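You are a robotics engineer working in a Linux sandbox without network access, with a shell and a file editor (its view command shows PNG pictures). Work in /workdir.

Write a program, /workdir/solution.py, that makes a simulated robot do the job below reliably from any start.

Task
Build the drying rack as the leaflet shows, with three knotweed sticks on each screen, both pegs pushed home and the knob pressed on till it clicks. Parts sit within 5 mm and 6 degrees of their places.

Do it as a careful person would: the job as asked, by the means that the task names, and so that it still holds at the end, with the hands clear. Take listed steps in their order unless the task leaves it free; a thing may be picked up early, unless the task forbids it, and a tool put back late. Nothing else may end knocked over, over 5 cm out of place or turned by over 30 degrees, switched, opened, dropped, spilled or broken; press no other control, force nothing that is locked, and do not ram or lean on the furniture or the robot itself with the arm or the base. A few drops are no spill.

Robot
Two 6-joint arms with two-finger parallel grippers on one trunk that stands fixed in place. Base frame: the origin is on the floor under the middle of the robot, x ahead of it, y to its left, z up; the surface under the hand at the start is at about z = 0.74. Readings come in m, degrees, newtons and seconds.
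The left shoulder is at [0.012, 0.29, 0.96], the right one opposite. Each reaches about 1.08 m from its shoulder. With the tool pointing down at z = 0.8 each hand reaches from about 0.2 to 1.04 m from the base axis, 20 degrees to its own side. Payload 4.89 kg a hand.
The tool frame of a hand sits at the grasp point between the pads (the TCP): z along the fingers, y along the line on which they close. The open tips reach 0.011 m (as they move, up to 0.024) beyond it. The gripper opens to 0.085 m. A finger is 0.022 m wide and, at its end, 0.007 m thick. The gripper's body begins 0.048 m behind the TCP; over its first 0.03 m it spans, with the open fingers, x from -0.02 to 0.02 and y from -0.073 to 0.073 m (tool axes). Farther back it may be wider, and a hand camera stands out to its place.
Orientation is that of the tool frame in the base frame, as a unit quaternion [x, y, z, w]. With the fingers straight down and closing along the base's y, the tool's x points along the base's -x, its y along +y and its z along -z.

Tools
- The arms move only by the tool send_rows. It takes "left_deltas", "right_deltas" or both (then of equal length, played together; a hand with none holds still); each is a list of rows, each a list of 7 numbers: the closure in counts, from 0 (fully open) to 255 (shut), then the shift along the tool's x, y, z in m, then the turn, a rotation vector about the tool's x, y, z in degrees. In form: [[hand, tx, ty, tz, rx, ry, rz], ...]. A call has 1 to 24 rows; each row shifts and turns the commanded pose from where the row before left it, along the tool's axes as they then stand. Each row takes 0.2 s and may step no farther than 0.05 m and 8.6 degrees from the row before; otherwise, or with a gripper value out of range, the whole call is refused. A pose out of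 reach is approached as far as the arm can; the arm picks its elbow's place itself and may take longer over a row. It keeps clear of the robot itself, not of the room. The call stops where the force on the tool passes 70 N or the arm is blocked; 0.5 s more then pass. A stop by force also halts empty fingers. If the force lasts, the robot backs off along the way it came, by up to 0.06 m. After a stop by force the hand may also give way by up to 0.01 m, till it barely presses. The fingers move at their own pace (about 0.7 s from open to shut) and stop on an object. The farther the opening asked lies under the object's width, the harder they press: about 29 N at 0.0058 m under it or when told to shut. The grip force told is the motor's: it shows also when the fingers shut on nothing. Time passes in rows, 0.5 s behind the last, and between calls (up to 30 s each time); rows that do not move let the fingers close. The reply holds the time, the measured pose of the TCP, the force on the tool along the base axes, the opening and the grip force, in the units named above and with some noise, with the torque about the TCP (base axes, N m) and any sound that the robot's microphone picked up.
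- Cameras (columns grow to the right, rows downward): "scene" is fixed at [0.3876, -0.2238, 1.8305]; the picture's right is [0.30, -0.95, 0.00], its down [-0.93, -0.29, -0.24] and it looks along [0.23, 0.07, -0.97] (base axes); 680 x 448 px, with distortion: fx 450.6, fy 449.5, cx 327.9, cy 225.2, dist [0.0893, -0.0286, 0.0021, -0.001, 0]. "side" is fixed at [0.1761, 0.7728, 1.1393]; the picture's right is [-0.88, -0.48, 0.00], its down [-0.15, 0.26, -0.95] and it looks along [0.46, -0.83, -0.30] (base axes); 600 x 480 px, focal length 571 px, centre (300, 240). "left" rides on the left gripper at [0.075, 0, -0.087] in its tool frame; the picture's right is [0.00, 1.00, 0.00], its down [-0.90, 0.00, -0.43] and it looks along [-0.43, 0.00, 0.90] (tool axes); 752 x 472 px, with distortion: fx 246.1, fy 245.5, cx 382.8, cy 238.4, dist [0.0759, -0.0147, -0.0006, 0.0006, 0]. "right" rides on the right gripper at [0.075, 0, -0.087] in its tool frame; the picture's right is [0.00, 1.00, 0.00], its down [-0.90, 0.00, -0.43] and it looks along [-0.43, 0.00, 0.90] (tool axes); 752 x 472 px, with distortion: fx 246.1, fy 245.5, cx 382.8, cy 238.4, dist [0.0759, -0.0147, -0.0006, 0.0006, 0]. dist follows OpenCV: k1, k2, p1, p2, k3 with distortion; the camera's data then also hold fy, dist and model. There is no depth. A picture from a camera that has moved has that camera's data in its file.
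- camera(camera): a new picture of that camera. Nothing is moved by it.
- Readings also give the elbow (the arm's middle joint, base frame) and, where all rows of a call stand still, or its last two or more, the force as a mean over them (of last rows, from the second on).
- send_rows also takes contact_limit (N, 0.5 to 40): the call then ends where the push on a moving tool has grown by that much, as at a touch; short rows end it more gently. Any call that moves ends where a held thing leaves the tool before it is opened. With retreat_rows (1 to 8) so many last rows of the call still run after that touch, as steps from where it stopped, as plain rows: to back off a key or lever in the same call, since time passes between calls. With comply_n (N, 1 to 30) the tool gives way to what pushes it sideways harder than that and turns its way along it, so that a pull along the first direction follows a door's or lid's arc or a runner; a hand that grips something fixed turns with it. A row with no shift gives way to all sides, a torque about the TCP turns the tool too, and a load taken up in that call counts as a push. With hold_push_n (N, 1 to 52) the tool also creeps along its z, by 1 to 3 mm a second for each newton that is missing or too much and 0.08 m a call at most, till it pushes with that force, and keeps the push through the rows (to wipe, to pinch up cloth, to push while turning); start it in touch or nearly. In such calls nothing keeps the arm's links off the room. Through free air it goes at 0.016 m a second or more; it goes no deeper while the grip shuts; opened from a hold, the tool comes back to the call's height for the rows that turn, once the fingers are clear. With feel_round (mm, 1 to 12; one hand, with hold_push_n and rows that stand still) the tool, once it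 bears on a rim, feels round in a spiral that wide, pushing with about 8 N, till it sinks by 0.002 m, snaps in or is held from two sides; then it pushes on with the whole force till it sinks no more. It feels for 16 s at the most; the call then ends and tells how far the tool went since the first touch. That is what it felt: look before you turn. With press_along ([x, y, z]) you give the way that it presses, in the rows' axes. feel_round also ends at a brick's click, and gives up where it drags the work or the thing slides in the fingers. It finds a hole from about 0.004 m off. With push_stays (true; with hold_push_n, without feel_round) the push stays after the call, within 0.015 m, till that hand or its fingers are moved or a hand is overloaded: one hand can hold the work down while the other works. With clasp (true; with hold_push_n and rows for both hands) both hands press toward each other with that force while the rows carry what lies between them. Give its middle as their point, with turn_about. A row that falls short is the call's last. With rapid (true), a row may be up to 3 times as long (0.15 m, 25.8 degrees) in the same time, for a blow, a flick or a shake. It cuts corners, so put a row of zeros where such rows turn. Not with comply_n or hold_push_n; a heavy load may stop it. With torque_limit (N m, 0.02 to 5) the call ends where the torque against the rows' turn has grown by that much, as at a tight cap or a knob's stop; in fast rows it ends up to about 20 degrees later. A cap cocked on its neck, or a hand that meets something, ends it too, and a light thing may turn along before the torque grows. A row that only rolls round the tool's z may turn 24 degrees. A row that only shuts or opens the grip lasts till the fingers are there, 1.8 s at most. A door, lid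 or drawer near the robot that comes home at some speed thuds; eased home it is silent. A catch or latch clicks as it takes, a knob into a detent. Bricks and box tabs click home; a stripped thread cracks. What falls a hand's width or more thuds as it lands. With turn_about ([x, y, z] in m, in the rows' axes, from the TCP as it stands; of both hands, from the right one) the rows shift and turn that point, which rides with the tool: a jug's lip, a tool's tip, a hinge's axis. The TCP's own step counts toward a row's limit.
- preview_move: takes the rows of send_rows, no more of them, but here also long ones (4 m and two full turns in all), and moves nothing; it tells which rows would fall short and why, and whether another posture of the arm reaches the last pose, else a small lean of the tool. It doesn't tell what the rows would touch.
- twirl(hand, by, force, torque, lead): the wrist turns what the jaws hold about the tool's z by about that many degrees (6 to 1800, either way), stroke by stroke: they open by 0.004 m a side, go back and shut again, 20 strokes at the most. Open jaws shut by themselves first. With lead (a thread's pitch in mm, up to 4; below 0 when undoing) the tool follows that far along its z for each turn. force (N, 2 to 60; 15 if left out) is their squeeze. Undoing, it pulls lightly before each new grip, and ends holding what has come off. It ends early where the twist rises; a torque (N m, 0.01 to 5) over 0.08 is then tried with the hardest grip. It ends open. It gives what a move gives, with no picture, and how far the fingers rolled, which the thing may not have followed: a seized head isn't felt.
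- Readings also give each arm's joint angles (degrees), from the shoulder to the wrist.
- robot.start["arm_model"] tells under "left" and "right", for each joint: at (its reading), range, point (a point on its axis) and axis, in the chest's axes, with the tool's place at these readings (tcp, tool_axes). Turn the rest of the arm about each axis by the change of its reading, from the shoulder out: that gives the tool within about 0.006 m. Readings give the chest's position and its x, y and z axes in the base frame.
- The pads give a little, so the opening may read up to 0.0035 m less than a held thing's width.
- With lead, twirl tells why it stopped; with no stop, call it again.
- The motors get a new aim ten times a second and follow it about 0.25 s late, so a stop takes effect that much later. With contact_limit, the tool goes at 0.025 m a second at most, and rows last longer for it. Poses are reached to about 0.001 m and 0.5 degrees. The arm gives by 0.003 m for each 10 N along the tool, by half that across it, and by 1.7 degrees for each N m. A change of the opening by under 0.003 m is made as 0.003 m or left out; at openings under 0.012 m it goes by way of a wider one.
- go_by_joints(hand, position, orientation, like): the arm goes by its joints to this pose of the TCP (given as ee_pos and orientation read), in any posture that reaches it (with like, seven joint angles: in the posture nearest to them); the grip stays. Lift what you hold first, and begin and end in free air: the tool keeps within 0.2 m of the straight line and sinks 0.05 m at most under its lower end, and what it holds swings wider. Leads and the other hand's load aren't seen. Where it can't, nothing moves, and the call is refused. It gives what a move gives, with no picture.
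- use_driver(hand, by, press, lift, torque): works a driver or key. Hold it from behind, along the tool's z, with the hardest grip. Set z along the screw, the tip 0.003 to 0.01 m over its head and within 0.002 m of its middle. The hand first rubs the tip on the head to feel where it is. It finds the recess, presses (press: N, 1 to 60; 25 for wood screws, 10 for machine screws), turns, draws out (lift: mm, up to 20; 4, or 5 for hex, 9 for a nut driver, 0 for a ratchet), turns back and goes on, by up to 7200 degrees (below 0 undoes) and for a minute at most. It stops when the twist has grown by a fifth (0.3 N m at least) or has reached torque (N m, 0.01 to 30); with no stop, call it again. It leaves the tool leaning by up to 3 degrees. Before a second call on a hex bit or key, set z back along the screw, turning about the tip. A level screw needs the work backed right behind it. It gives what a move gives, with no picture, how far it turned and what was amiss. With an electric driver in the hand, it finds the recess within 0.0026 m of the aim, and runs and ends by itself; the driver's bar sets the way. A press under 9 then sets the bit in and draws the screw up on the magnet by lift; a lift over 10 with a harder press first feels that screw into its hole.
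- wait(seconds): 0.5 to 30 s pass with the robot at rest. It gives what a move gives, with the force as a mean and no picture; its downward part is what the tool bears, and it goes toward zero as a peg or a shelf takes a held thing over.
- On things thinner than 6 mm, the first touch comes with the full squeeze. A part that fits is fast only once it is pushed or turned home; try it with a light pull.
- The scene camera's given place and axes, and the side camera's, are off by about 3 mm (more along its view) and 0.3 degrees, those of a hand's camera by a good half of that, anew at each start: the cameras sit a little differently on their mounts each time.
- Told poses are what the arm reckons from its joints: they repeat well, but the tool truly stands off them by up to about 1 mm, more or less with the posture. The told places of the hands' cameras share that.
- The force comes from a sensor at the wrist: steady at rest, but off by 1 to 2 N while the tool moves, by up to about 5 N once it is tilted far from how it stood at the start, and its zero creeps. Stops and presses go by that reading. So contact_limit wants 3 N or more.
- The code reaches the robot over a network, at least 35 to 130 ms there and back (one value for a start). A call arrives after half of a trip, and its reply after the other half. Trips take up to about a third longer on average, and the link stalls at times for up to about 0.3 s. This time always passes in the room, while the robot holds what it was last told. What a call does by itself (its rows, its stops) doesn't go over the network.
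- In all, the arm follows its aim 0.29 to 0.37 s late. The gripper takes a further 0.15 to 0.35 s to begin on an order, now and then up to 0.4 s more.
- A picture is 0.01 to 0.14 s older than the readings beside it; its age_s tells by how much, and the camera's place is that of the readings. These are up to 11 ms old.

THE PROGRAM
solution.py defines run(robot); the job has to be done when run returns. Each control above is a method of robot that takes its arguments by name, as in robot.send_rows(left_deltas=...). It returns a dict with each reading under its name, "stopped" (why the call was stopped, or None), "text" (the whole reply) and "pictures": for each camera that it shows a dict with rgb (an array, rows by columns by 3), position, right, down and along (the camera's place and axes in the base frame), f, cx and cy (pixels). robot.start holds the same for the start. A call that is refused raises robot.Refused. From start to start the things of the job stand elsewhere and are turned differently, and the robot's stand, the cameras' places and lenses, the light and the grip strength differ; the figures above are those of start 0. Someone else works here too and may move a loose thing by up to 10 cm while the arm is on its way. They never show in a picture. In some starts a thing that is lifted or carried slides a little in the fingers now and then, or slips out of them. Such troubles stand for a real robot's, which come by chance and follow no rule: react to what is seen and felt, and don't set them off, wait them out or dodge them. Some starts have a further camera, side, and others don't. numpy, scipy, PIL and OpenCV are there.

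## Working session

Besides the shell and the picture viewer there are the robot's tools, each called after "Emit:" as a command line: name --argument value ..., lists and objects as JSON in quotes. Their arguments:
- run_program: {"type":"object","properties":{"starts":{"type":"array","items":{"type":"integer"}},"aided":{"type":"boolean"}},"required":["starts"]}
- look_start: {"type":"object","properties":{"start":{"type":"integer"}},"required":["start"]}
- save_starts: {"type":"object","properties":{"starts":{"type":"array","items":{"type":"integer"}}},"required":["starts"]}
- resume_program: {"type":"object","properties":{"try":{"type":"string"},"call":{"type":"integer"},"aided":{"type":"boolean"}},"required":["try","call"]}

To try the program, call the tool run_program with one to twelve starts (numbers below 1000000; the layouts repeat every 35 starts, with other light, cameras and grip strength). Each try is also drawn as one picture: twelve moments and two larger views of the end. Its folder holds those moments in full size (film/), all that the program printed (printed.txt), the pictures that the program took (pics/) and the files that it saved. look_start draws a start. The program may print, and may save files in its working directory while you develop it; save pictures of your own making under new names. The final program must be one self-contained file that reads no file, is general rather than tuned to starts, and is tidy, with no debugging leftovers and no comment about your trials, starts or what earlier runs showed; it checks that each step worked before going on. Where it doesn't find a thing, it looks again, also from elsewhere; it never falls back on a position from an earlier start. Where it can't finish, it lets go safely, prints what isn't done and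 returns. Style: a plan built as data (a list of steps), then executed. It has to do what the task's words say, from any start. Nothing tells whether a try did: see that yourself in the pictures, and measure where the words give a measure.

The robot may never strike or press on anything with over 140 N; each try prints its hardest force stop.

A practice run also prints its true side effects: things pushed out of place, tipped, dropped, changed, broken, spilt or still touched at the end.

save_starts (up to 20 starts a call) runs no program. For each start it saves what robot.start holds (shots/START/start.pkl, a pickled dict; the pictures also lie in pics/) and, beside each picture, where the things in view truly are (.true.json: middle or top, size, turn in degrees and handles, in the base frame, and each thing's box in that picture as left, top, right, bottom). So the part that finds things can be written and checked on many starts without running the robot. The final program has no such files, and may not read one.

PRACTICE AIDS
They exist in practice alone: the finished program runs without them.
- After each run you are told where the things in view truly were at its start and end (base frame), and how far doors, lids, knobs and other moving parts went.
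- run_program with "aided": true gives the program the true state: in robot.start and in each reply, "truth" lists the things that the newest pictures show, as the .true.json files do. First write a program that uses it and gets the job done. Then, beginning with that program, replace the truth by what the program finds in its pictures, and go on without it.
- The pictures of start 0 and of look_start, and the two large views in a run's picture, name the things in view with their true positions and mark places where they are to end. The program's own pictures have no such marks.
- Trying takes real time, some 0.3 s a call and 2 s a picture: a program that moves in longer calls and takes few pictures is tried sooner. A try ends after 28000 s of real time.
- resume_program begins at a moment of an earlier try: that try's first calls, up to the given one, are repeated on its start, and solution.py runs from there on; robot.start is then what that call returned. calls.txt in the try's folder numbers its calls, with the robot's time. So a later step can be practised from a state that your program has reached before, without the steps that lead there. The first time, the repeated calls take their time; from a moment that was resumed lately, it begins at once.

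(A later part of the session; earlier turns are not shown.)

```bash
cd /workdir; cat work/lg.sh; cut -c1-220 runs/028_start196/log.txt | head -120
```

```text
#!/bin/bash
# compact log: lg.sh RUN [pattern]
grep -E "${2:-STEP|choice|seated|INSEAT|check|STOP|TEXT|SETBACK|END|Error|Traceback}" /workdir/runs/$1/log.txt | cut -c1-${3:-170}
[0] STEP make room round the base cpu 1 real 0
[1]   preview every row is in reach
[2]   mv r 10  t 2.8 [359.3, -699.8, 1099.4] err [-0.7, 0.2, -0.6] 0.26 F [-0.3, 0.8, -0.4] w 85.1 M [-0.13, -0.03, 0.0] 
[4]   mv l 8  t 5.2 [439.9, 319.5, 1079.8] err [-0.1, -0.5, -0.2] 0.26 F [0.8, -0.3, 0.1] w 85.1 M [0.05, 0.11, 0.0] 
[5]   pic l told-tool [-0.36, 0.02, -0.79] 0.07
[7]   mv l 9  t 7.8 [740.3, 320.1, 1080.0] err [0.3, 0.1, 0.0] 0.11 F [0.0, 0.2, 0.2] w 85.1 M [-0.04, -0.01, 0.0] 
[8]   pic l told-tool [-0.4, 0.32, -1.18] 0.07
[10]   mv l 8  t 10.3 [700.3, 30.6, 1079.0] err [0.3, 0.6, -1.0] 0.11 F [0.1, 0.6, 0.3] w 85.1 M [-0.08, 0.02, 0.0] 
[11]   pic l told-tool [-0.79, 0.0, -0.91] 0.09
[13]   mv l 24  t 16.1 [387.2, 614.4, 1109.6] err [-0.6, -0.1, 0.0] 0.26 F [-0.1, -0.6, 0.3] w 85.1 M [0.11, -0.02, 0.0] 
[14]   mv l 1  t 16.9 [360.0, 620.6, 1099.7] err [-0.0, 0.6, -0.3] 0.16 F [0.7, 0.7, 0.0] w 85.1 M [-0.08, 0.1, 0.0] 
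[16]   mv r 4  t 18.5 [419.7, -600.0, 1080.4] err [-0.3, 0.0, 0.4] 0.16 F [-0.6, 0.2, -0.6] w 85.1 M [-0.02, -0.1, -0.01] 
[17]   pic r told-tool [-0.54, 0.66, 0.85] 0.16
[19]   mv r 9  t 21.3 [740.1, -579.8, 1079.7] err [0.1, 0.2, -0.3] 0.11 F [-0.5, 0.5, 0.1] w 85.1 M [-0.07, -0.08, -0.01] 
[20]   pic r told-tool [-0.78, 0.1, 0.92] 0.14
[22]   mv r 9  t 23.9 [760.0, -259.7, 1080.0] err [-0.0, 0.3, 0.0] 0.11 F [-0.9, 0.6, -0.4] w 85.1 M [-0.07, -0.14, -0.01] 
[23]   pic r told-tool [-0.89, 0.28, 0.69] 0.08
[25]   mv r 9  t 26.5 [439.8, -180.6, 1080.0] err [-0.2, -0.6, 0.0] 0.23 F [-0.7, 0.4, 0.3] w 85.1 M [-0.05, -0.09, -0.01] 
[26]   pic r told-tool [-0.86, 0.32, 1.09] 0.06
[26] found side e0.45 c0.75 n909 at [583.9, -539.1, 773.6] h-89.9
[26] found side e0.46 c0.70 n991 at [734.0, -539.5, 774.0] h90.0
[26] found base e0.58 c0.88 n818 at [715.0, -177.6, 773.1] h177.2
[26] found leaflet e0.82 c0.79 n306 at [858.9, -140.3, 745.6] h-1.5
[26] found mat e0.66 c0.65 n473 at [668.2, 98.4, 744.5] h-4.4
[26] found mat e0.61 c0.69 n429 at [658.8, -433.6, 744.5] h0.1
[26] found rail e0.66 c0.86 n1327 at [700.3, -453.8, 747.9] h-1.9
[26] found screen e0.53 c0.78 n3324 at [795.9, 160.7, 749.7] h174.0
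[26] found screen e0.50 c0.79 n2969 at [597.0, 27.7, 749.2] h-94.3
[26] found screen e0.53 c0.73 n3149 at [749.5, -5.2, 749.6] h-89.2
[26] found stick e0.62 c0.89 n342 at [830.4, -321.8, 747.7] h91.4
[26] found stick e0.64 c0.86 n251 at [688.0, -605.1, 747.6] h5.8
[26] found stick e0.62 c0.89 n345 at [657.8, -355.1, 757.1] h90.0
[26] found stick e0.61 c0.89 n346 at [688.7, -354.8, 757.0] h89.9
[26] found stick e0.58 c0.85 n301 at [564.2, -354.5, 756.4] h90.1
[26] found stick e0.55 c0.88 n346 at [719.1, -355.2, 756.9] h89.9
[26] found stick e0.56 c0.84 n346 at [595.5, -354.2, 756.4] h90.2
[26] found stick e0.54 c0.85 n335 at [626.6, -354.4, 756.5] h90.2
[26] found stick e0.53 c0.82 n346 at [784.0, -354.4, 756.8] h89.5
[26] found knob e0.75 c0.76 n391 at [556.0, 379.2, 755.2] h168.4
[26] found knob holder e0.63 c0.75 n375 at [583.6, 149.1, 748.9] h-4.8
[26] found peg e0.63 c0.78 n570 at [635.3, 181.6, 752.5] h121.4
[26] found peg e0.62 c0.78 n579 at [561.6, 216.4, 752.4] h-94.1
[26] STEP fit the first side cpu 33 real 153
[26] choice right wanted 1.4 rank 0 90 0 spin 0 opening 32 seat 0
[27]   mv r 1  t 58.3 [439.9, -180.5, 1080.0] err [-0.0, -0.3, 0.0] 0.08 F [-0.6, 0.6, -0.2] w 31.8 M [-0.07, -0.09, -0.02] 
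[29]   mv r 13  t 61.7 [735.0, -539.4, 993.1] err [-0.4, -0.1, -0.4] 0.28 F [-0.2, 1.2, -0.1] w 31.8 M [-0.19, -0.03, -0.02] 
[30]   pic r told-tool [-0.67, -0.25, 0.73] 0.16
[30] refit side e0.60 c0.86 n171 at [734.0, -540.4, 773.4] h90.1 d[0.0, -0.9, -0.7] r[-0.1, -0.2, 0.1]
[30] refit side e0.61 c0.86 n167 at [734.0, -540.4, 773.4] h90.1 d[0.0, -0.9, -0.6] r[-0.1, -0.2, 0.1]
[30] refit side e0.34 c0.81 n168 at [734.7, -535.3, 775.5] h-94.3 d[0.7, 4.2, 1.5] r[-1.8, -0.8, 175.7]
[30] settled e0.00 c0.00 n0 at [733.8, -540.3, 774.9] h90.2 d[-0.3, 0.1, 1.6] r[0.0, -0.2, 0.0]
[31]   mv r 1  t 62.8 [733.0, -540.5, 969.8] err [-0.5, -0.4, 0.4] 0.09 F [-0.3, 0.8, -0.3] w 31.8 M [-0.11, -0.05, 0.01] 
[32]   mv r 1 {'contact_limit': 6} t 64.5 [733.1, -540.4, 944.5] err [-0.5, -0.3, 0.1] 0.1 F [-0.3, 0.8, -0.1] w 31.8 M [-0.11, -0.05, 0.0] 
[33]   mv r 1  t 66.5 [733.1, -540.4, 944.5] err [-0.3, -0.2, 0.0] 0.09 F [-0.3, 0.9, -0.2] w 10.1 M [-0.12, -0.05, 0.0] 
[34]   mv r 2  t 67.6 [733.0, -540.2, 994.0] err [-0.1, 0.2, -0.5] 0.0 F [-0.1, 0.7, -0.9] w 10.1 M [-0.1, -0.01, -0.02] 
[35]   pic r told-tool [-0.68, 0.12, 0.89] 0.12
[35] refit side e0.63 c0.86 n114 at [734.3, -539.7, 823.6] h90.1 d[1.0, 0.5, -0.9] r[0.2, 0.2, 0.0]
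[35] refit side e0.63 c0.86 n114 at [734.3, -539.7, 823.2] h90.1 d[1.0, 0.5, -1.3] r[0.2, 0.4, 0.0]
[35] refit side e0.63 c0.86 n114 at [734.4, -539.7, 823.1] h90.2 d[1.0, 0.5, -1.4] r[0.2, 0.4, 0.0]
[35] load [ 0.5 -1.  -0.9  0.2 -0.2  0. ] 0.63
[37]   mv r 13  t 71.4 [781.1, -181.9, 996.1] err [-0.1, 0.6, -1.3] 0.24 F [-0.1, 1.5, -1.6] w 10.1 M [-0.19, -0.02, -0.01] 
[38]   pic r told-tool [-0.39, 0.08, 0.89] 0.27
[38] refit side e0.43 c0.77 n114 at [780.3, -180.6, 825.7] h177.0 d[-0.3, -0.2, -0.0] r[-0.2, 0.1, -0.1]
[38] refit side e0.44 c0.78 n115 at [780.3, -180.7, 825.4] h177.0 d[-0.3, -0.2, -0.4] r[-0.3, 0.1, -0.1]
[38] refit side e0.44 c0.78 n115 at [780.3, -180.6, 825.3] h177.0 d[-0.3, -0.2, -0.4] r[-0.3, 0.1, -0.1]
[38] load [ 0.3  0.2 -0.   0.2 -0.1 -0.1] 0.43
[38] rack e0.38 c0.00 n194 at [716.2, -178.1, 771.8] h176.8 d[1.2, -0.5, -0.2] r[0.0, -0.0, -0.5]
[39]   mv r 1  t 72.8 [782.5, -184.4, 971.1] err [0.2, -0.6, -1.3] 0.07 F [0.0, 0.8, -0.5] w 10.1 M [-0.11, -0.01, 0.0] 
[40]   pic r told-tool [-0.73, 0.36, 0.94] 0.18
[40] refit side e0.47 c0.80 n113 at [782.3, -182.4, 800.5] h176.9 d[-0.2, 0.1, -0.2] r[-0.0, 0.1, 0.1]
[40] refit side e0.48 c0.80 n114 at [782.3, -182.2, 800.2] h176.9 d[-0.2, 0.2, -0.5] r[-0.1, 0.1, 0.1]
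[40] refit side e0.48 c0.80 n114 at [782.3, -182.2, 800.2] h176.9 d[-0.2, 0.2, -0.6] r[-0.1, 0.1, 0.1]
[40] load [ 0.2 -0.1 -0.2  0.  -0.1  0.1] 0.47
[40] rack e0.40 c0.00 n195 at [717.0, -177.6, 771.8] h177.2 d[0.8, 0.5, -0.2] r[0.0, 0.0, 0.5]
[41]   mv r 1  t 73.9 [783.5, -183.3, 973.0] err [0.3, -0.4, 0.4] 0.22 F [-0.4, 0.5, -1.6] w 10.1 M [-0.07, -0.05, -0.01] 
[42]   mv r 5 {'contact_limit': 6} t 75.7 [783.3, -182.6, 966.5] err [0.1, 0.3, 23.9] 0.22 F [-0.2, 0.9, 0.9] w 10.1 M [-0.08, -0.02, 0.0] STOP stopped in row 5 (right hand): the force on the tool changed by as much as w
[42] seated [ -0.5  -0.2 -23.9   3.5   0.2  -1.3]
[43]   mv r 1  t 76.7 [783.5, -182.4, 973.2] err [0.3, 0.5, 0.6] 0.29 F [-0.5, 0.2, -1.2] w 10.1 M [-0.03, -0.06, -0.01] 
[44]   pic r told-tool [-0.66, 0.12, 0.63] 0.07
[44] refit side e0.49 c0.79 n114 at [782.8, -180.5, 802.5] h177.3 d[-0.0, -0.1, -0.1] r[-0.1, 0.0, -0.0]
[44] refit side e0.48 c0.79 n113 at [782.8, -180.4, 802.3] h177.3 d[-0.0, -0.0, -0.4] r[-0.1, 0.0, -0.0]
[44] refit side e0.49 c0.79 n114 at [782.8, -180.4, 802.3] h177.3 d[-0.0, -0.0, -0.3] r[-0.1, 0.0, -0.0]
[44] load [ 0.   0.1 -0.1  0.1 -0.  -0. ] 0.49
[44] rack e0.39 c0.00 n195 at [716.2, -177.7, 771.8] h176.9 d[-0.9, -0.1, -0.2] r[0.0, -0.0, -0.4]
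[45]   mv r 1  t 77.8 [782.4, -183.5, 972.6] err [0.1, 0.0, -0.1] 0.34 F [-0.5, 0.1, -1.0] w 10.1 M [-0.02, -0.07, -0.01] 
[46]   mv r 5 {'contact_limit': 6} t 80.2 [782.0, -183.6, 942.6] err [-0.3, -0.1, -0.1] 0.13 F [-0.5, 0.6, 0.1] w 10.1 M [-0.1, 0.02, -0.01] 
[46] seated [0.1 0.3 0.1 0.2 1.7 1.5]
[47]   mv r 1  t 81.5 [781.9, -183.6, 942.6] err [-0.3, -0.1, -0.1] 0.08 F [0.0, 0.7, 0.2] w 23.4 M [-0.1, 0.0, -0.01] 
[48]   mv r 2  t 82.6 [781.7, -184.4, 987.3] err [0.1, -0.5, -0.3] 0.0 F [0.0, 0.8, -0.8] w 23.4 M [-0.1, -0.01, -0.03] 
[49]   pic r told-tool [-0.6, 0.14, 1.02] 0.08
[49] rack e0.33 c0.00 n241 at [716.5, -177.3, 771.9] h177.1 d[0.3, 0.4, -0.1] r[0.0, 0.0, 0.3]
[49] SETBACK fit the first side the rack is not where it was
[49] STEP fit the first side cpu 35 real 228
[51]   mv r 24  t 88.3 [359.8, -699.9, 1099.5] err [-0.2, 0.1, -0.5] 0.36 F [-0.4, 0.7, -0.2] w 23.4 M [-0.1, -0.05, -0.01] 
[53]   mv l 15  t 92.1 [509.7, 399.8, 1110.4] err [-0.3, -0.2, 0.4] 0.36 F [-0.3, 0.5, 0.3] w 85.1 M [-0.07, -0.05, -0.01] 
[54]   pic l told-tool [-0.56, 0.17, -0.78] 0.08
[56]   mv l 9  t 94.7 [809.7, 399.7, 1109.6] err [-0.3, -0.3, -0.4] 0.3 F [-0.4, -0.2, 0.1] w 85.1 M [0.03, -0.07, 0.0] 
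[57]   pic l told-tool [-0.51, 0.69, -1.05] 0.1
[59]   mv l 8  t 97.2 [770.4, 109.9, 1109.9] err [0.4, -0.1, -0.1] 0.0 F [-0.9, 0.2, -0.6] w 85.1 M [-0.04, -0.12, 0.01] 
[60]   pic l told-tool [-0.59, 0.18, -0.63] 0.08
[62]   mv l 24  t 102.8 [359.1, 619.6, 1099.8] err [-0.9, -0.4, -0.2] 0.56 F [0.6, 0.3, 0.1] w 85.1 M [-0.03, 0.08, -0.01] 
[64]   mv r 10  t 105.6 [490.0, -519.5, 1109.8] err [0.0, 0.5, -0.2] 0.36 F [-0.3, 0.8, -0.1] w 23.4 M [-0.14, -0.06, -0.02] 
[65]   mv r 1  t 107.3 [489.9, -519.7, 1109.7] err [-0.1, 0.1, -0.2] 0.18 F [-0.6, 0.7, -0.3] w 85.1 M [-0.1, -0.1, -0.01] 
[66]   pic r told-tool [-0.41, 0.29, 0.76] 0.05
[68]   mv r 9  t 110.8 [809.5, -501.7, 1110.2] err [-0.5, -1.7, 0.2] 0.34 F [-0.5, 0.7, -0.5] w 85.1 M [-0.1, -0.07, -0.03] 
[69]   pic r told-tool [-0.35, 0.38, 1.04] 0.14
[71]   mv r 9  t 114.4 [829.6, -179.4, 1109.0] err [-0.4, 0.6, -1.0] 0.38 F [-0.2, -0.1, -0.1] w 85.1 M [0.02, -0.04, -0.02] 
[72]   pic r told-tool [-0.5, 0.29, 0.64] 0.08
[74]   mv r 10  t 118.1 [509.9, -99.4, 1110.1] err [-0.1, 0.6, 0.1] 0.15 F [-0.3, 0.8, -0.5] w 85.1 M [-0.11, -0.06, -0.01] 
[75]   pic r told-tool [-0.5, 0.36, 0.84] 0.07
[77]   mv r 7  t 120.3 [737.5, -153.2, 1110.0] err [0.3, 0.5, 0.0] 0.28 F [-0.5, 0.3, -0.2] w 85.1 M [-0.04, -0.08, -0.02] 
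[78]   pic r told-tool [-0.62, 0.12, 0.5] 0.06
[78] refit side e0.40 c0.81 n536 at [583.9, -541.9, 774.9] h-89.9 d[0.1, -2.8, 1.3] r[-0.4, -0.4, -0.1]
[78] refit side e0.40 c0.81 n537 at [584.0, -542.0, 775.0] h-89.9 d[0.1, -2.9, 1.3] r[-0.4, -0.4, -0.1]
[78] refit side e0.41 c0.79 n459 at [581.4, -549.6, 775.5] h90.3 d[-2.5, -10.5, 1.9] r[-1.7, -4.9, -179.8]
[78] near ['e0.40 c0.80 n533 at [583.8, -541.8, 775.0] h-89.9']
[78] settled e0.00 c0.00 n0 at [583.8, -541.8, 775.0] h-89.9 d[-0.1, 0.1, 0.1] r[0.1, 0.0, 0.0]
[78] refit side e0.38 c0.88 n1046 at [781.8, -181.7, 771.9] h177.0 d[-0.4, -0.0, -0.0] r[-0.3, 0.1, 0.2]
[78] refit side e0.38 c0.88 n1045 at [781.8, -181.7, 771.8] h177.0 d[-0.4, 0.0, -0.1] r[-0.3, 0.1, 0.2]
[78] refit side e0.41 c0.86 n609 at [776.4, -180.8, 771.1] h-3.1 d[-5.8, 0.8, -0.8] r[-3.5, -0.2, -179.8]
```

```bash
cd /workdir; cat src/i_look.py src/j_job.py
```

```text
# ---------------------------------------------------------------------------
# Getting about and looking
# ---------------------------------------------------------------------------

DOWN = turn(Y, 180)
PARKING = {"left": pose((0.36, 0.62, 1.10)) @ DOWN, "right": pose((0.36, -0.70, 1.10)) @ DOWN}
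STATIONS = {"left": ((0.44, 0.32), (0.74, 0.32), (0.70, 0.03)),
            "right": ((0.42, -0.60), (0.74, -0.58), (0.76, -0.26), (0.44, -0.18))}
STATION_CHANGES = (((0, 0, 0), 0), ((0.07, 0.08, 0.03), 60), ((-0.05, -0.07, -0.02), -60))
UNSEEN = (TABLE, pose((0, 0, 1.0)))
SURVEYED = (side_kind, base_kind, leaflet_kind, *mat_kinds, rail_kind, screen_kind, stick_kind, knob_kind, holder_kind, peg_kind)
NEEDED = (base_kind, leaflet_kind, *HANDLING)


class Scout:
    """Moves the arms through free air and keeps the picture of the world up to date."""

    def __init__(self, robot):
        self.arms = [Arm(robot, name) for name in ("left", "right")]
        self.world = World()
        self.surveys = 0
        self.stale = True
        self.refuted = {kind: [] for kind in SURVEYED}

    def travel(self, arm, goal):
        for other in self.arms:
            if other is not arm:
                self.park(other)
        self.go(arm, goal)

    def park(self, arm):
        if apart(arm.T, PARKING[arm.name])[0] > 20:
            self.go(arm, PARKING[arm.name])

    def go(self, arm, goal):
        obstacles = self.world.placed(arm.load) + ([] if self.surveys else [UNSEEN])
        path = next(filter(arm.can_follow, itertools.islice(routes(arm, goal, obstacles), 12)), None)
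        if path is None:
            raise Setback("no free way was found")
        stopped = arm.move(*path, stride=45)
        if stopped:
            self.stale = True
            raise Setback(f"stopped on the way ({stopped})")

    def lose(self, thing):
        self.world.things.remove(thing)
        self.stale = True

    def missing(self, kinds):
        return [kind for kind in kinds if self.world.count(kind) < kind.count]

    def survey(self):
        """Looks over the whole table, each time from other places, and brings the world up to date."""
        offset, swing = STATION_CHANGES[self.surveys % len(STATION_CHANGES)]
        views, free = [], [arm for arm in self.arms if not arm.load]
        for arm in free:
            own, spots = [], list(STATIONS[arm.name])
            if self.world.built() and arm is free[-1]:
                spots.append(self.world.built()["base"].middle[:2] - 0.7 * np.array(offset[:2]))
            for x, y in spots:
                station = pose(np.add((x, y, 1.08), offset)) @ turn(Z, swing) @ DOWN
                if not self.surveys or room(arm, [station], FULL_OPENING, self.world.placed()) > 0:
                    with suppress(Setback):
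                        self.travel(arm, station)
                        arm.grip(FULL_OPENING)
                        own.append(arm.look())
            if arm.mount is None and own:
                arm.mount = calibrated_mount(own)
                for view in own:
                    view.T = view.T @ inv(CAMERA_MOUNT) @ arm.mount
            views += own
        self.surveys += 1
        self.stale = not views
        if self.stale:
            raise Setback("no hand can look over the table")
        self.review(views)
        self.discover(views)

    def review(self, views):
        """Refits the rack and the loose parts, and forgets those that are no longer there."""
        world, finder = self.world, Finder(views, self.world.tall())
        if len(world.built()) > 1:
            self.find_rack(finder.clearest(*world.built()["base"].placed))
        for thing in list(world.things):
            if thing.kind in (base_kind, *HANDLING) and thing not in (arm.load for arm in self.arms):
                if not thing.name or len(world.built()) == 1:
                    result = self.locate(thing, finder.clearest(*thing.placed))
                    if not result.believed and result.count > 30:
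                        world.things.remove(thing)

    def discover(self, views):
        """Searches for what is missing; a part that has been missed before may have fallen over or onto something."""
        world = self.world
        for kind in self.missing(SURVEYED):
            searches = [([rest for rest in kind.rests if not rest.fallen], WORK_AREA)]
            if self.surveys > 1 and kind in HANDLING:
                searches.append(([rest for rest in kind.rests if rest.fallen], WORK_AREA))
                searches += [([rest.raised(rise) for rest in kind.rests if not rest.fixed], area) for rise, area in world.ledges()]
            for rests, area in searches:
                wanted = kind.count - world.count(kind)
                if wanted and rests:
                    for found in Finder(views, world.tall(), area).find(kind, rests, world.placed(), wanted, self.refuted[kind]):
                        note("found", kind.name, brief(found))  # dev
                        world.add(kind, found.T)

    def inspect(self, thing):
        """Takes a close look at a loose part."""
        arm = min(self.arms, key=lambda arm: np.linalg.norm(arm.chain.points[0] - thing.T[:3, 3]))
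        self.travel(arm, vantage(self.world, arm, thing))
        self.sight_loose(thing, [arm.look()])

    def refit(self, thing, views, doubt, frame=None, start=None):
        others = self.world.placed(thing, *(arm.load for arm in self.arms))
        result = judge(thing.kind, thing.T if start is None else start, views, others, doubt, frame)
        note("refit", thing.name or thing.kind.name, brief(result, thing.T))  # dev
        return result

    def locate(self, thing, views):
        """Refits a loose thing; it may be the other way round, or have been moved to somewhere near."""
        kind, middle, others = thing.kind, pose(thing.middle), self.world.placed(thing)
        result = likeliest([self.refit(thing, views, (2.5, 2.5, 2, 1.5, 1.5, 3)),
                            self.refit(thing, views, (8, 8, 2, 3, 3, 8)),
                            self.refit(thing, views, (5, 5, 2, 1.5, 1.5, 3), start=middle @ HALF_TURN @ inv(middle) @ thing.T)])
        if result.count > 30 and not result.clear or len(thing.tried) > 2:
            finder = Finder(views, self.world.tall(thing), around(thing.middle, 0.2))
            near = finder.find(kind, [rest for rest in kind.rests if rest.fallen == thing.toppled], others, 1, self.refuted[kind])
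            note("near", [brief(found) for found in near])  # dev
            result = likeliest([result, *near])
        if result.believed:
            if apart(result.T, thing.T)[1] > 90 and kind in (stick_kind, rail_kind):
                result.T = result.T @ HALF_TURN
            thing.seen_at(settled(kind, result, views, others).T)
            note("settled", brief(Fit(thing.T), result.T))  # dev
        return result

    def sight_loose(self, thing, views):
        if not self.locate(thing, views).believed:
            self.refuted[thing.kind].append(thing.middle)
            self.lose(thing)
            raise Setback(f"the {thing.kind.name} is not where it was")

    def fit_rack(self, views, doubt, offset=np.eye(4), ignored=()):
        """Fits the rack's frame as one body that stands level on the table; gives the base's pose."""
        self.world.move_rack(level(self.world.built()["base"].T))
        frame = [thing for thing in self.world.things if thing.name and thing.kind in (side_kind, rail_kind)]
        frame.insert(0, self.world.built()["base"])
        others = self.world.placed(*frame, *ignored)
        result = fit([(thing.kind.shape, offset @ thing.T) for thing in frame], views, others, doubt)
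        note("rack", brief(result, frame[0].T))  # dev
        return result

    def find_rack(self, views):
        for x, y in sorted(itertools.product(range(-90, 91, 30), repeat=2), key=np.linalg.norm):
            result = self.fit_rack(views, (8, 8, 0.4, 0.1, 0.1, 4), shift(x, y))
            if result.edges > 0.36:
                return self.world.move_rack(level(result.T))

    def sight_rack(self, view, hosts, *ignored):
        """Refits the rack as a whole, then the parts that are to take the next one."""
        built = self.world.built()
        result = self.fit_rack([view], (2, 2, 0.4, 0.1, 0.1, 1), ignored=ignored)
        if result.count > 50 and result.edges > (0.25 if len(built) > 1 else 0.38):
            self.world.move_rack(level(result.T))
        elif result.count > 100:
            self.stale = True
            raise Setback("the rack is not where it was")
        for host in (built[name] for name in hosts if name != "base"):
            result = self.refit(host, [view], HANDLING[host.kind].play, host.T)
            if result.believed:
                host.T = result.T

    def sight_load(self, arm, view, doubt):
        """Finds how the part sits in the fingers: it can swing between the pads, and slide the way its weight pulls."""
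        thing = arm.load
        thing.T = arm.T @ arm.in_hand
        pads = arm.T @ shift(z=tip_depth(arm.opening) - 8) @ turn(Y, heading(-arm.T[2, [2, 0]]))
        across = thing.kind.shape.radius / MM / 25
        result = likeliest(self.refit(thing, [view], (min(loose, across), 0.3, loose, 0.3, loose, 0.3), pads)
                           for loose in (doubt, 2.5, 7))
        if result.believed:
            note("load", (twist_between(arm.T @ arm.in_hand, result.T) / np.repeat([MM, np.radians(1)], 3)).round(1), round(result.edges, 2))  # dev
            thing.T, arm.in_hand = result.T, inv(arm.T) @ result.T
        view.blockers.append(thing.placed)


# ---------------------------------------------------------------------------
# Carrying out the plan
# ---------------------------------------------------------------------------

SQUEEZE = 6.5
ATTEMPTS = 10
HEAD_AND_TENON = 25.2
KNOB_TOP = 27.4
PRESS_FORCES = (25, 40, 50)


class Job(Scout):
    def __init__(self, robot):
        super().__init__(robot)
        self.refused = robot.Refused
        self.carrying = None
        self.setbacks = Counter()
        self.actions = {"make room round": self.make_room, "fit": self.fit,
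                        "push home": self.push_home, "press on": self.press_on}

    def undone(self, plan):
        built = self.world.built()
        return [step for step in plan if step.name not in built or step.action not in built[step.name].done]

    def carry_out(self, plan):
        """Always works on the first step that is not done, so one that comes undone is done again."""
        while self.undone(plan):
            step = self.undone(plan)[0]
            checkpoint(self, step)  # dev
            try:
                self.catch_up(step)
                self.actions[step.action](step)
            except (Setback, self.refused) as setback:
                print(f"{step}: {setback}")
                note("SETBACK", step, setback)  # dev
                self.setbacks[step] += 1
                self.stale |= self.setbacks[step] % 3 == 0
                self.safely(self.back_off)
                if self.setbacks[step] == ATTEMPTS:
                    return

    def safely(self, action, *arguments):
        try:
            action(*arguments)
        except (Setback, self.refused) as setback:
            print(setback)
            note("UNSAFE", setback)  # dev

    def finish(self):
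        for _ in range(2):
            self.safely(self.put_back)
            self.safely(self.back_off)
        for arm in self.arms:
            self.safely(self.park, arm)

    def catch_up(self, step):
        """Looks round till nothing is missing; a small part that stays hidden may wait till its turn."""
        if self.carrying and not (self.stale and self.carrying.step is step):
            self.put_back()
        wanted = step.action == "fit" and not self.world.loose(step.kind)
        for _ in STATION_CHANGES if self.stale or wanted else ():
            self.survey()
            if not self.missing(NEEDED):
                break
        if "base" not in self.world.built() or step.action == "fit" and not self.world.loose(step.kind):
            raise Setback(f"no {step.kind.name if self.world.built() else 'base'} was found")

    def back_off(self):
        """Withdraws a hand that has stopped at its work, and gives up a part that has left its fingers."""
        for arm in self.arms:
            if arm.load and not arm.holds():
                self.lose(arm.load)
                arm.load = self.carrying = None
            if arm.load:
                arm.move(*arm.way_back, contact_limit=10)
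            elif arm.depth:
                arm.move(arm.T @ shift(z=-arm.depth))
            arm.way_back, arm.depth = [], 0

    # Taking a part and setting it down

    def make_room(self, step):
        """Lays elsewhere the parts that would be hard to take once the rack stands."""
        bare, finished = self.world.foreseen([]), self.world.foreseen(PLAN)
        for kind, last in {later.kind: later for later in PLAN if later.action == "fit"}.items():
            for thing in self.world.loose(kind) if kind is not side_kind else ():
                if hemmed_in(finished, self.arms, thing):
                    self.inspect(thing)
                    if hemmed_in(finished, self.arms, thing) and not hemmed_in(bare, self.arms, thing):
                        self.relay(last, thing)
        self.world.built()[step.name].done.add(step.action)

    def relay(self, step, thing):
        choice = thing.kind is not side_kind and choose_relay(self.world, self.arms, step, thing)
        note("relay", thing.kind.name, choice and choice.step.place[:2, 3])  # dev
        if choice:
            self.set_in(self.take(choice))
            thing.tried.clear()
            self.sight_loose(thing, [choice.arm.look()])

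    def fit(self, step):
        choice = self.carrying or self.take(self.pick(step))
        self.set_in(choice)
        self.check(step, choice.thing, choice.arm)

    def pick(self, step):
        """A way to do the step: with a part that lies on something, else with one that has given least trouble."""
        things = self.world.loose(step.kind)
        things = [thing for thing in things if thing.raised] or things
        if all(len(thing.tried) >= 4 for thing in things) and len(things[0].tried) == 4:
            self.relay(step, things[0])
        groups = ([thing for thing in things if len(thing.tried) == count] for count in range(2 * ATTEMPTS))
        choice = next(filter(None, (choose(self.world, self.arms, step, group) for group in groups if group)), None)
        for thing, remedy in itertools.product(things, (self.inspect, partial(self.relay, step))):
            if choice is None:
                remedy(thing)
                choice = choose(self.world, self.arms, step, [thing])
        if choice is None:
            self.stale = True
            raise Setback(f"no {step.kind.name} can be taken and set in")
        return choice

    def take(self, choice):
        thing, arm, width = choice.thing, choice.arm, choice.grasp.width
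        thing.tried.append(choice)
        arm.grip(choice.opening)
        views = []
        for _ in range(2):
            expected = choice.taking
            self.travel(arm, expected @ shift(z=-HOVER))
            views.append(arm.look())
            self.sight_loose(thing, views)
            if pick_room(self.world, thing, arm, choice.taking, choice.opening) < NO_ROOM:
                raise Setback(f"the fingers have no room at the {thing.kind.name}")
            if max(apart(expected, choice.taking)) < 5:
                break
        arm.advance(choice.taking)
        arm.grip(width - SQUEEZE)
        if abs(arm.opening - width) > 3.5:
            arm.grip(choice.opening)
            raise Setback(f"the {thing.kind.name} was not gripped")
        arm.load, arm.in_hand, arm.held_at = thing, inv(choice.grasp.hold), arm.opening
        choice.origin = arm.T @ arm.in_hand
        if thing.toppled:
            empty = [T for T in self.world.holders() if all(apart(T, other.T)[0] > 20 for other in self.world.loose(side_kind))]
            choice.origin = next(iter(empty), choice.origin)
        self.carrying = choice
        return choice

    def set_in(self, choice):
        """Brings the part to its seat, looking on the way and trying a little aside where it is blocked."""
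        step, arm, world = choice.step, choice.arm, self.world

        def poses():
            return way(world, step, choice.seat, arm.in_hand)

        def observe():
            view = arm.look()
            self.sight_load(arm, view, 0.5)
            if step.hosts:
                self.sight_rack(view, step.hosts, choice.thing)
            choice.seat = best_seat(world, choice)

        rest = rest_of(poses(), arm.T) if arm.depth else []
        if not (rest and self.seat(step, arm, rest)):
            if arm.depth:
                arm.move(*(arm.way_back or way_off(world, step, arm)))
                self.sight_load(arm, arm.look(), 1.2)
                choice.seat = best_seat(world, choice)
            arm.way_back, arm.depth = [], 0
            self.travel(arm, poses()[0])
            observe()
            for nudge in step.nudges:
                arm.way_back, arm.depth = poses()[:1], step.way_out
                arm.move(poses()[1])
                observe()
                *ahead, last = poses()[1:]
                ahead = [pose(world.target(step)[:3, :3] @ nudge) @ T for T in ahead]
                arm.move(ahead[0])
                if self.seat(step, arm, [*ahead, last]):
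                    break
            else:
                raise Setback(f"the {step.kind.name} does not go in")
        self.let_go(arm, step.way_out)

    def seat(self, step, arm, poses):
        """Moves gently through the poses, slowest where the part enters; tells whether it got to the last."""
        arm.way_back, arm.depth = way(self.world, step, self.carrying.seat, arm.in_hand)[-2::-1], step.way_out
        mouth = between(poses[0], poses[1], min(1, 8 / max(apart(*poses[:2])[0], 1)))
        arm.move(*swept(poses[0], mouth, stride=2.1)[1:], *poses[1:], contact_limit=step.push)
        note("seated", (twist_between(poses[-1], arm.T) * 1000).round(1))  # dev
        return apart(arm.T, poses[-1])[0] < step.short

    def let_go(self, arm, way_out):
        arm.load.T, opening = arm.T @ arm.in_hand, self.carrying.grasp.width + HANDLING[arm.load.kind].release
        arm.load = self.carrying = None
        arm.grip(opening)
        arm.move(arm.T @ shift(z=-way_out))
        arm.way_back, arm.depth = [], 0

    def put_back(self):
        """Returns the part in hand to where it was taken."""
        if self.carrying:
            arm = self.carrying.arm
            goal = self.carrying.origin @ inv(arm.in_hand)
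            if apart(arm.T, goal)[0] > 5:
                self.travel(arm, shift(z=HOVER) @ goal)
                arm.move(goal, contact_limit=5)
            self.let_go(arm, HOVER)

    def check(self, step, thing, arm):
        """Looks whether the part is in its place, if need be from a second side; only then is the step done."""
        base, views = self.world.built()["base"], []
        for last in (False, True):
            before, view = base.T, arm.look()
            self.sight_rack(view, step.hosts, thing)
            for earlier in views:
                earlier.T = base.T @ inv(before) @ earlier.T
            views.append(view)
            thing.T = target = self.world.target(step)
            result = likeliest(self.refit(thing, views, share * np.array(step.leeway), target) for share in (0.4, 1.2))
            error = twist_between(target, result.T) / np.repeat([MM, np.radians(1)], 3)
            note("check", step, result.believed, error.round(1))  # dev
            if result.believed and (np.abs(error) < step.leeway).all():
                thing.name, thing.place = step.name, step.place
                thing.done.add(step.action)
                return
            if not last:
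                self.travel(arm, vantage(self.world, arm, thing))
        thing.T, thing.name, thing.done = result.T, "", set()
        if not result.believed:
            self.lose(thing)
        raise Setback(f"the {step.kind.name} is not in its place")

    # Making parts fast

    def come_to(self, step, holds, opening):
        """Brings an empty hand to the first possible of the `holds`, given in the frame of the step's place."""
        thing = self.world.built()[step.name]
        arm, hold = choose_approach(self.world, self.arms, self.world.target(step), holds, opening, thing)
        arm.grip(opening)
        self.travel(arm, self.world.target(step) @ hold @ shift(z=-HOVER))
        self.sight_rack(arm.look(), step.hosts)
        return thing, arm, self.world.target(step) @ hold

    def push_home(self, step):
        """Pinches the peg's head against the tenon, so that the push does not rack the sides."""
        holds = [Grasp((-2.6, 0, 5.3 + 0.36 * corner(lean)), side, lean, HEAD_AND_TENON).hold
                 for lean in (0, 12, -12, 24, -24) for side in (90, -90)]
        peg, arm, goal = self.come_to(step, holds, 74)
        arm.advance(goal)
        arm.grip(HEAD_AND_TENON - SQUEEZE)
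        pinched = arm.opening
        note("pinched", pinched)  # dev
        arm.grip(50)
        self.back_off()
        if abs(pinched - HEAD_AND_TENON) > 1.5:
            if self.setbacks[step] % 2 or pinched < HEAD_AND_TENON:
                peg.name, peg.done = "", set()
            raise Setback("the peg has not gone home")
        self.check(step, peg, arm)

    def press_on(self, step):
        """Presses the knob with the shut fingertips, harder each time, till it clicks."""
        holds = [Grasp((0, 0, KNOB_TOP + corner(lean)), side, lean, 0).hold
                 for lean in (0, 12, -12) for side in (90, -90, 45, -45, 135, -135, 0, 180)]
        knob, arm, goal = self.come_to(step, holds, 0)
        arm.depth = HOVER
        arm.move(goal @ shift(z=-15), goal @ shift(z=2), contact_limit=5)
        for force in PRESS_FORCES:
            arm.send([np.zeros(6)] * 12, hold_push_n=force)
            clicked = any(either.clicks for either in self.arms)
            if clicked:
                break
        self.back_off()
        arm.move(goal @ shift(z=-HOVER))
        arm.grip(50)
        if not clicked:
            raise Setback("the knob has not clicked")
        self.check(step, knob, arm)


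def run(robot):
    job = Job(robot)
    restore(job)  # dev
    job.carry_out(PLAN)
    job.finish()
    undone = job.undone(PLAN)
    print("Not done: " + "; ".join(map(str, undone)) if undone else "The drying rack is built.")
```

View /workdir/runs/028_start196/film.png

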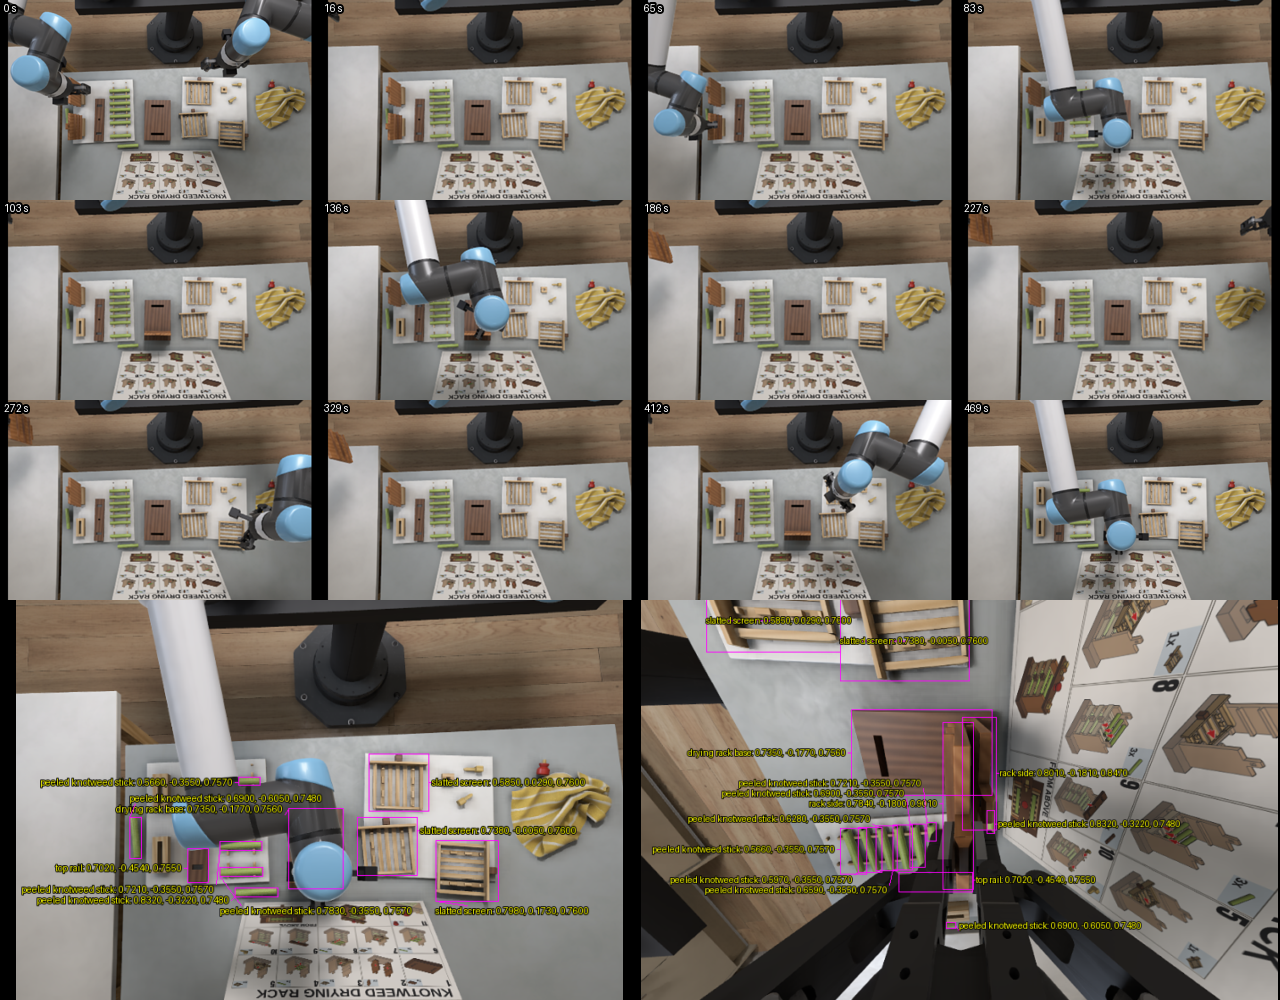

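```bash
cd /workdir; bash work/lg.sh 028_start196 "STEP|SETBACK|rack e|UNSAFE|check|choice" 130 | head -90
```

```text
[0] STEP make room round the base cpu 1 real 0
[26] STEP fit the first side cpu 33 real 153
[26] choice right wanted 1.4 rank 0 90 0 spin 0 opening 32 seat 0
[38] rack e0.38 c0.00 n194 at [716.2, -178.1, 771.8] h176.8 d[1.2, -0.5, -0.2] r[0.0, -0.0, -0.5]
[40] rack e0.40 c0.00 n195 at [717.0, -177.6, 771.8] h177.2 d[0.8, 0.5, -0.2] r[0.0, 0.0, 0.5]
[44] rack e0.39 c0.00 n195 at [716.2, -177.7, 771.8] h176.9 d[-0.9, -0.1, -0.2] r[0.0, -0.0, -0.4]
[49] rack e0.33 c0.00 n241 at [716.5, -177.3, 771.9] h177.1 d[0.3, 0.4, -0.1] r[0.0, 0.0, 0.3]
[49] SETBACK fit the first side the rack is not where it was
[49] STEP fit the first side cpu 35 real 228
[78] choice right wanted 1.4 rank 0 -90 0 spin 0 opening 32 seat 0
[87] SETBACK fit the first side no free way was found
[87] STEP fit the first side cpu 66 real 348
[92] choice right wanted 1.4 rank 1 90 12 spin 0 opening 32 seat 0
[105] rack e0.37 c0.00 n223 at [716.4, -178.6, 771.7] h177.3 d[0.6, -0.3, -0.3] r[-0.0, -0.0, 0.0]
[105] SETBACK fit the first side the rack is not where it was
[105] STEP fit the first side cpu 67 real 402
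[124] rack e0.35 c0.00 n227 at [716.4, -178.8, 771.7] h177.3 d[0.5, 0.3, -0.3] r[-0.0, -0.0, 0.3]
[124] SETBACK fit the first side the rack is not where it was
[124] STEP fit the first side cpu 74 real 483
[143] rack e0.37 c0.00 n221 at [716.2, -178.3, 771.7] h177.2 d[0.2, 0.2, -0.3] r[-0.0, -0.0, 0.2]
[143] SETBACK fit the first side the rack is not where it was
[143] STEP fit the first side cpu 81 real 577
[161] rack e0.36 c0.00 n219 at [716.5, -178.9, 771.7] h177.3 d[0.9, 0.1, -0.3] r[-0.0, -0.0, 0.1]
[161] SETBACK fit the first side the rack is not where it was
[161] STEP fit the first side cpu 85 real 653
[180] rack e0.36 c0.00 n227 at [716.7, -178.5, 771.7] h177.4 d[0.6, 0.6, -0.3] r[-0.0, -0.0, 0.3]
[180] SETBACK fit the first side the rack is not where it was
[180] STEP fit the first side cpu 94 real 749
[199] rack e0.37 c0.00 n219 at [716.9, -178.6, 771.7] h177.3 d[1.1, -0.4, -0.3] r[-0.0, -0.0, 0.0]
[199] SETBACK fit the first side the rack is not where it was
[199] STEP fit the first side cpu 101 real 831
[217] rack e0.38 c0.00 n222 at [716.5, -178.7, 771.8] h177.3 d[-0.2, -0.4, -0.2] r[-0.0, -0.0, 0.1]
[219] rack e0.39 c0.00 n239 at [717.1, -178.5, 771.7] h177.4 d[0.6, 0.2, -0.3] r[-0.0, -0.0, 0.1]
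[224] rack e0.33 c0.00 n288 at [716.5, -178.2, 771.7] h177.3 d[-0.6, 0.3, -0.3] r[-0.0, 0.0, -0.1]
[224] SETBACK fit the first side the rack is not where it was
[224] STEP fit the first side cpu 105 real 914
[254] choice right wanted 1.4 rank 0 -90 0 spin 0 opening 22 seat 0
[267] rack e0.60 c0.00 n193 at [716.6, -176.6, 771.8] h177.3 d[0.5, -0.6, -0.2] r[0.0, -0.0, 0.1]
[269] rack e0.45 c0.00 n196 at [723.5, -176.0, 771.7] h176.5 d[6.9, 0.7, -0.3] r[0.0, -0.0, -0.8]
[273] rack e0.31 c0.00 n192 at [724.3, -175.2, 771.9] h175.9 d[0.8, 0.8, -0.1] r[0.0, 0.0, -0.6]
[273] SETBACK fit the first side the rack is not where it was
[274] UNSAFE no free way was found
[274] UNSAFE no free way was found
[274] UNSAFE no free way was found
```

```bash
cd /workdir; bash work/lg.sh 028_start203 "STEP|SETBACK|UNSAFE|check|choice|seated|relay" 130 | head -150
```

```text
[0] STEP make room round the base cpu 1 real 0
[32] choice left wanted 1.4 rank 0 90 -30 spin 0 opening 32 seat 0
[32] choice left wanted 1.4 rank 0 90 -30 spin 0 opening 32 seat 0
[32] relay screen [0.633 0.083]
[49] seated [ 0.1 -0.2 -0.5 -1.4 -1.1 -3. ]
[52] STEP fit the first side cpu 36 real 243
[52] choice right wanted 1.4 rank 0 -90 0 spin 0 opening 32 seat 0
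[70] seated [ -0.4  -0.  -24.2  -4.7  -3.8   1.5]
[74] seated [ 0.5 -0.4 -0.2  4.1 -0.7 -0.1]
[77] check fit the first side True [ 0.9 -0.5 -0.4  0.1 -0.1  0.3]
[77] STEP fit the second side cpu 38 real 305
[77] choice right wanted 1.4 rank 0 90 0 spin 0 opening 32 seat 0
[93] seated [ 0.5  0.  -0.3 -2.8 -1.2  0.6]
[96] check fit the second side True [-0.1  0.5  0.  -0.  -0.  -0.1]
[96] STEP fit the bottom screen cpu 40 real 343
[96] choice right wanted 1.4 rank 0 90 -30 spin 0 opening 32 seat 0
[108] SETBACK fit the bottom screen the screen has slipped out of the fingers
[108] STEP fit the bottom screen cpu 41 real 369
[200] choice left wanted 1.4 rank 0 90 -30 spin 0 opening 32 seat 0
[209] SETBACK fit the bottom screen the screen is not where it was
[209] STEP fit the bottom screen cpu 125 real 689
[236] choice left wanted 1.4 rank 0 90 -30 spin 0 opening 32 seat 0
[256] seated [-0.   0.3 -1.3  1.   0.1 -0.5]
[259] check fit the bottom screen True [ 0.8 -0.5  0.3  0.4  0.   0.1]
[259] STEP fit the front stick of the bottom screen cpu 140 real 816
[259] choice right wanted 1.4 rank 0 0 0 spin 1 opening 30 seat 14
[278] seated [ 0.2  0.5 -0.  -5.6  2.8  0.5]
[281] check fit the front stick of the bottom screen True [ 0.3  0.3 -0.  -0.  -0.1  0.2]
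[281] STEP fit the middle stick of the bottom screen cpu 146 real 872
[281] choice right wanted 1.4 rank 0 0 0 spin 1 opening 30 seat 10
[297] seated [-0.3 -0.1 -0.1 -0.3 -2.  -4.4]
[300] check fit the middle stick of the bottom screen True [ 0.5  0.7  0.  -0.  -0.1  0. ]
[300] STEP fit the back stick of the bottom screen cpu 155 real 927
[300] choice right wanted 1.4 rank 0 0 0 spin 0 opening 30 seat 3
[317] seated [ 0.1 -0.1  0.6 -2.8 -2.1  2.2]
[320] check fit the back stick of the bottom screen True [-1.3  1.1 -0.3  0.   0.3  0.2]
[320] STEP fit the middle screen cpu 160 real 977
[320] choice right wanted 1.4 rank 3 90 -4 spin 0 opening 32 seat 0
[337] seated [-0.4 -0.3 -0.2  2.9 -0.8  1.6]
[340] check fit the middle screen True [-0.  -0.9  0.8  0.3 -0.2  0.2]
[340] STEP fit the front stick of the middle screen cpu 163 real 1032
[340] choice left wanted 1.4 rank 0 0 0 spin 2 opening 24 seat 13
[361] seated [ 0.2  0.2 -0.4  4.3  2.4 -0.9]
[364] check fit the front stick of the middle screen True [-0.6 -0.3 -0.   0.1  0.2 -0.2]
[364] STEP fit the middle stick of the middle screen cpu 168 real 1094
[364] choice left wanted 1.4 rank 0 0 0 spin 2 opening 20 seat 1
[379] seated [ 0.1 -0.2 -0.1 -1.5  0.9 -0.7]
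[382] check fit the middle stick of the middle screen True [-0.5  0.9 -0.1  0.   0.1 -0. ]
[382] STEP fit the back stick of the middle screen cpu 173 real 1136
[382] choice left wanted 1.4 rank 0 0 0 spin 2 opening 24 seat 3
[398] seated [-0.1  0.1 -0.1 -1.4 -1.5 -1.9]
[401] check fit the back stick of the middle screen True [-0.6 -0.3 -0.  -0.   0.2  0.1]
[401] STEP fit the top screen cpu 175 real 1177
[401] choice left wanted -1.0 rank 0 90 -30 spin 0 opening 32 seat 0
[406] SETBACK fit the top screen the screen is not where it was
[406] STEP fit the top screen cpu 177 real 1188
[435] choice left wanted 1.4 rank 0 90 -30 spin 0 opening 32 seat 0
[454] seated [-0.5  0.4 -0.7  0.8 -0.2  1.3]
[457] check fit the top screen True [ 0.7 -0.5 -0.2  0.3 -0.1  0.1]
[457] STEP fit the front stick of the top screen cpu 186 real 1305
[457] choice right wanted 1.4 rank 0 0 0 spin 1 opening 30 seat 12
[476] seated [ 0.3  0.1  0.2  1.1 -1.4 -0.2]
[479] check fit the front stick of the top screen True [ 0.   0.2 -0.2  0.1 -0.6  0.1]
[479] STEP fit the middle stick of the top screen cpu 188 real 1358
[479] choice right wanted 1.4 rank 0 0 0 spin 2 opening 20 seat 1
[495] seated [-0.2 -0.1  0.  -1.6  4.5 -1.7]
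[498] check fit the middle stick of the top screen True [-0.7 -0.1 -0.2  0.   0.3  0.1]
[498] STEP fit the back stick of the top screen cpu 195 real 1407
[498] choice right wanted 1.4 rank 0 0 0 spin 0 opening 30 seat 2
[515] seated [-0.4 -0.5  0.1  1.4  1.   1.2]
[518] check fit the back stick of the top screen True [-0.9  0.8 -0.   0.  -0.8 -0. ]
[518] STEP fit the rail cpu 197 real 1451
[518] choice right wanted 1.4 rank 0 0 0 spin 1 opening 52 seat 0
[534] seated [-0.1  0.4 -0.4 -0.7 -0.2 -1.7]
[537] check fit the rail True [ 0.5  0.2  1.5 -0.2 -0.1 -0.4]
[537] STEP fit the first peg cpu 199 real 1500
[537] choice right wanted 1.4 rank 0 180 10 spin 0 opening 28 seat 0
[557] seated [ 7.2  1.7 -1.4 -1.4  6.2 -1.5]
[561] seated [ 9.4 -0.2 -1.7 -3.2  5.8  0.3]
[565] seated [ 7.7  1.3  0.  -5.4  3.1 -1. ]
[569] seated [ 8.1 -1.6  1.1 -0.7 -1.1  0.5]
[573] seated [ 7.8  0.4  0.9 -2.5  0.3 -4.8]
[577] seated [ 8.  -0.3  2.7 -2.9 -1.   3.7]
[577] SETBACK fit the first peg the peg does not go in
[578] STEP fit the first peg cpu 205 real 1607
[578] SETBACK fit the first peg a pose is out of reach
[578] STEP fit the first peg cpu 205 real 1607
[578] SETBACK fit the first peg a pose is out of reach
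[578] STEP fit the first peg cpu 205 real 1607
[605] seated [ 3.9  0.5  1.   3.  -0.2  1.7]
[607] SETBACK fit the first peg the rack is not where it was
[608] STEP fit the first peg cpu 213 real 1734
[634] seated [-0.5  0.5 -0.1  1.5 -4.7 -0.7]
[637] check fit the first peg True [-2.3 -1.  -0.   0.2  3.   1.1]
[637] STEP push home the first peg cpu 216 real 1843
[650] SETBACK push home the first peg the peg has not gone home
[650] STEP push home the first peg cpu 217 real 1890
[659] SETBACK push home the first peg the peg has not gone home
[659] STEP fit the first peg cpu 218 real 1920
[659] choice left wanted 1.4 rank 0 180 10 spin 0 opening 20 seat 0
[663] SETBACK fit the first peg the peg is not where it was
[663] STEP fit the first peg cpu 218 real 1927
[692] choice right wanted 1.4 rank 0 180 10 spin 0 opening 28 seat 0
[706] SETBACK fit the first peg the rack is not where it was
[707] STEP fit the first peg cpu 229 real 2018
[727] SETBACK fit the first peg the peg has slipped out of the fingers
[727] STEP fit the first peg cpu 262 real 2125
[756] choice right wanted 1.4 rank 8 0 0 spin 0 opening 28 seat 0
[767] SETBACK fit the first peg the peg was not gripped
[768] STEP fit the first peg cpu 283 real 2225
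[768] choice right wanted 1.4 rank 8 0 0 spin 0 opening 28 seat 0
[787] seated [-9.3  1.  -0.6  1.  -6.5 -4.7]
[791] seated [-11.1   0.3  -1.4   3.3  -3.1  -2.9]
[795] seated [-10.4  -0.8   0.3   1.   -0.4   0.5]
[799] seated [-9.5  0.7 -0.2  2.4 -2.6 -1.9]
[803] seated [-9.3 -0.5 -0.4  2.5 -1.8 -2.9]
[807] seated [-9.2  0.1  1.2  0.5 -6.8 -2. ]
[807] SETBACK fit the first peg the peg does not go in
[808] STEP fit the first peg cpu 288 real 2341
[834] seated [-9.2 -0.1  1.8  0.5 -2.8  5.7]
[838] seated [-8.8  0.3  2.5  2.   6.5 -2.8]
[842] seated [-8.5 -1.4  3.   0.3 -2.8 -2.9]
[846] seated [-8.2  1.4  2.4 -6.5 -0.4  1.1]
[850] seated [-7.9  0.1  0.3  5.   0.3 -2.9]
[854] seated [-8.4 -0.3  3.5 -0.3  0.5 -1.3]
[854] SETBACK fit the first peg the peg does not go in
```

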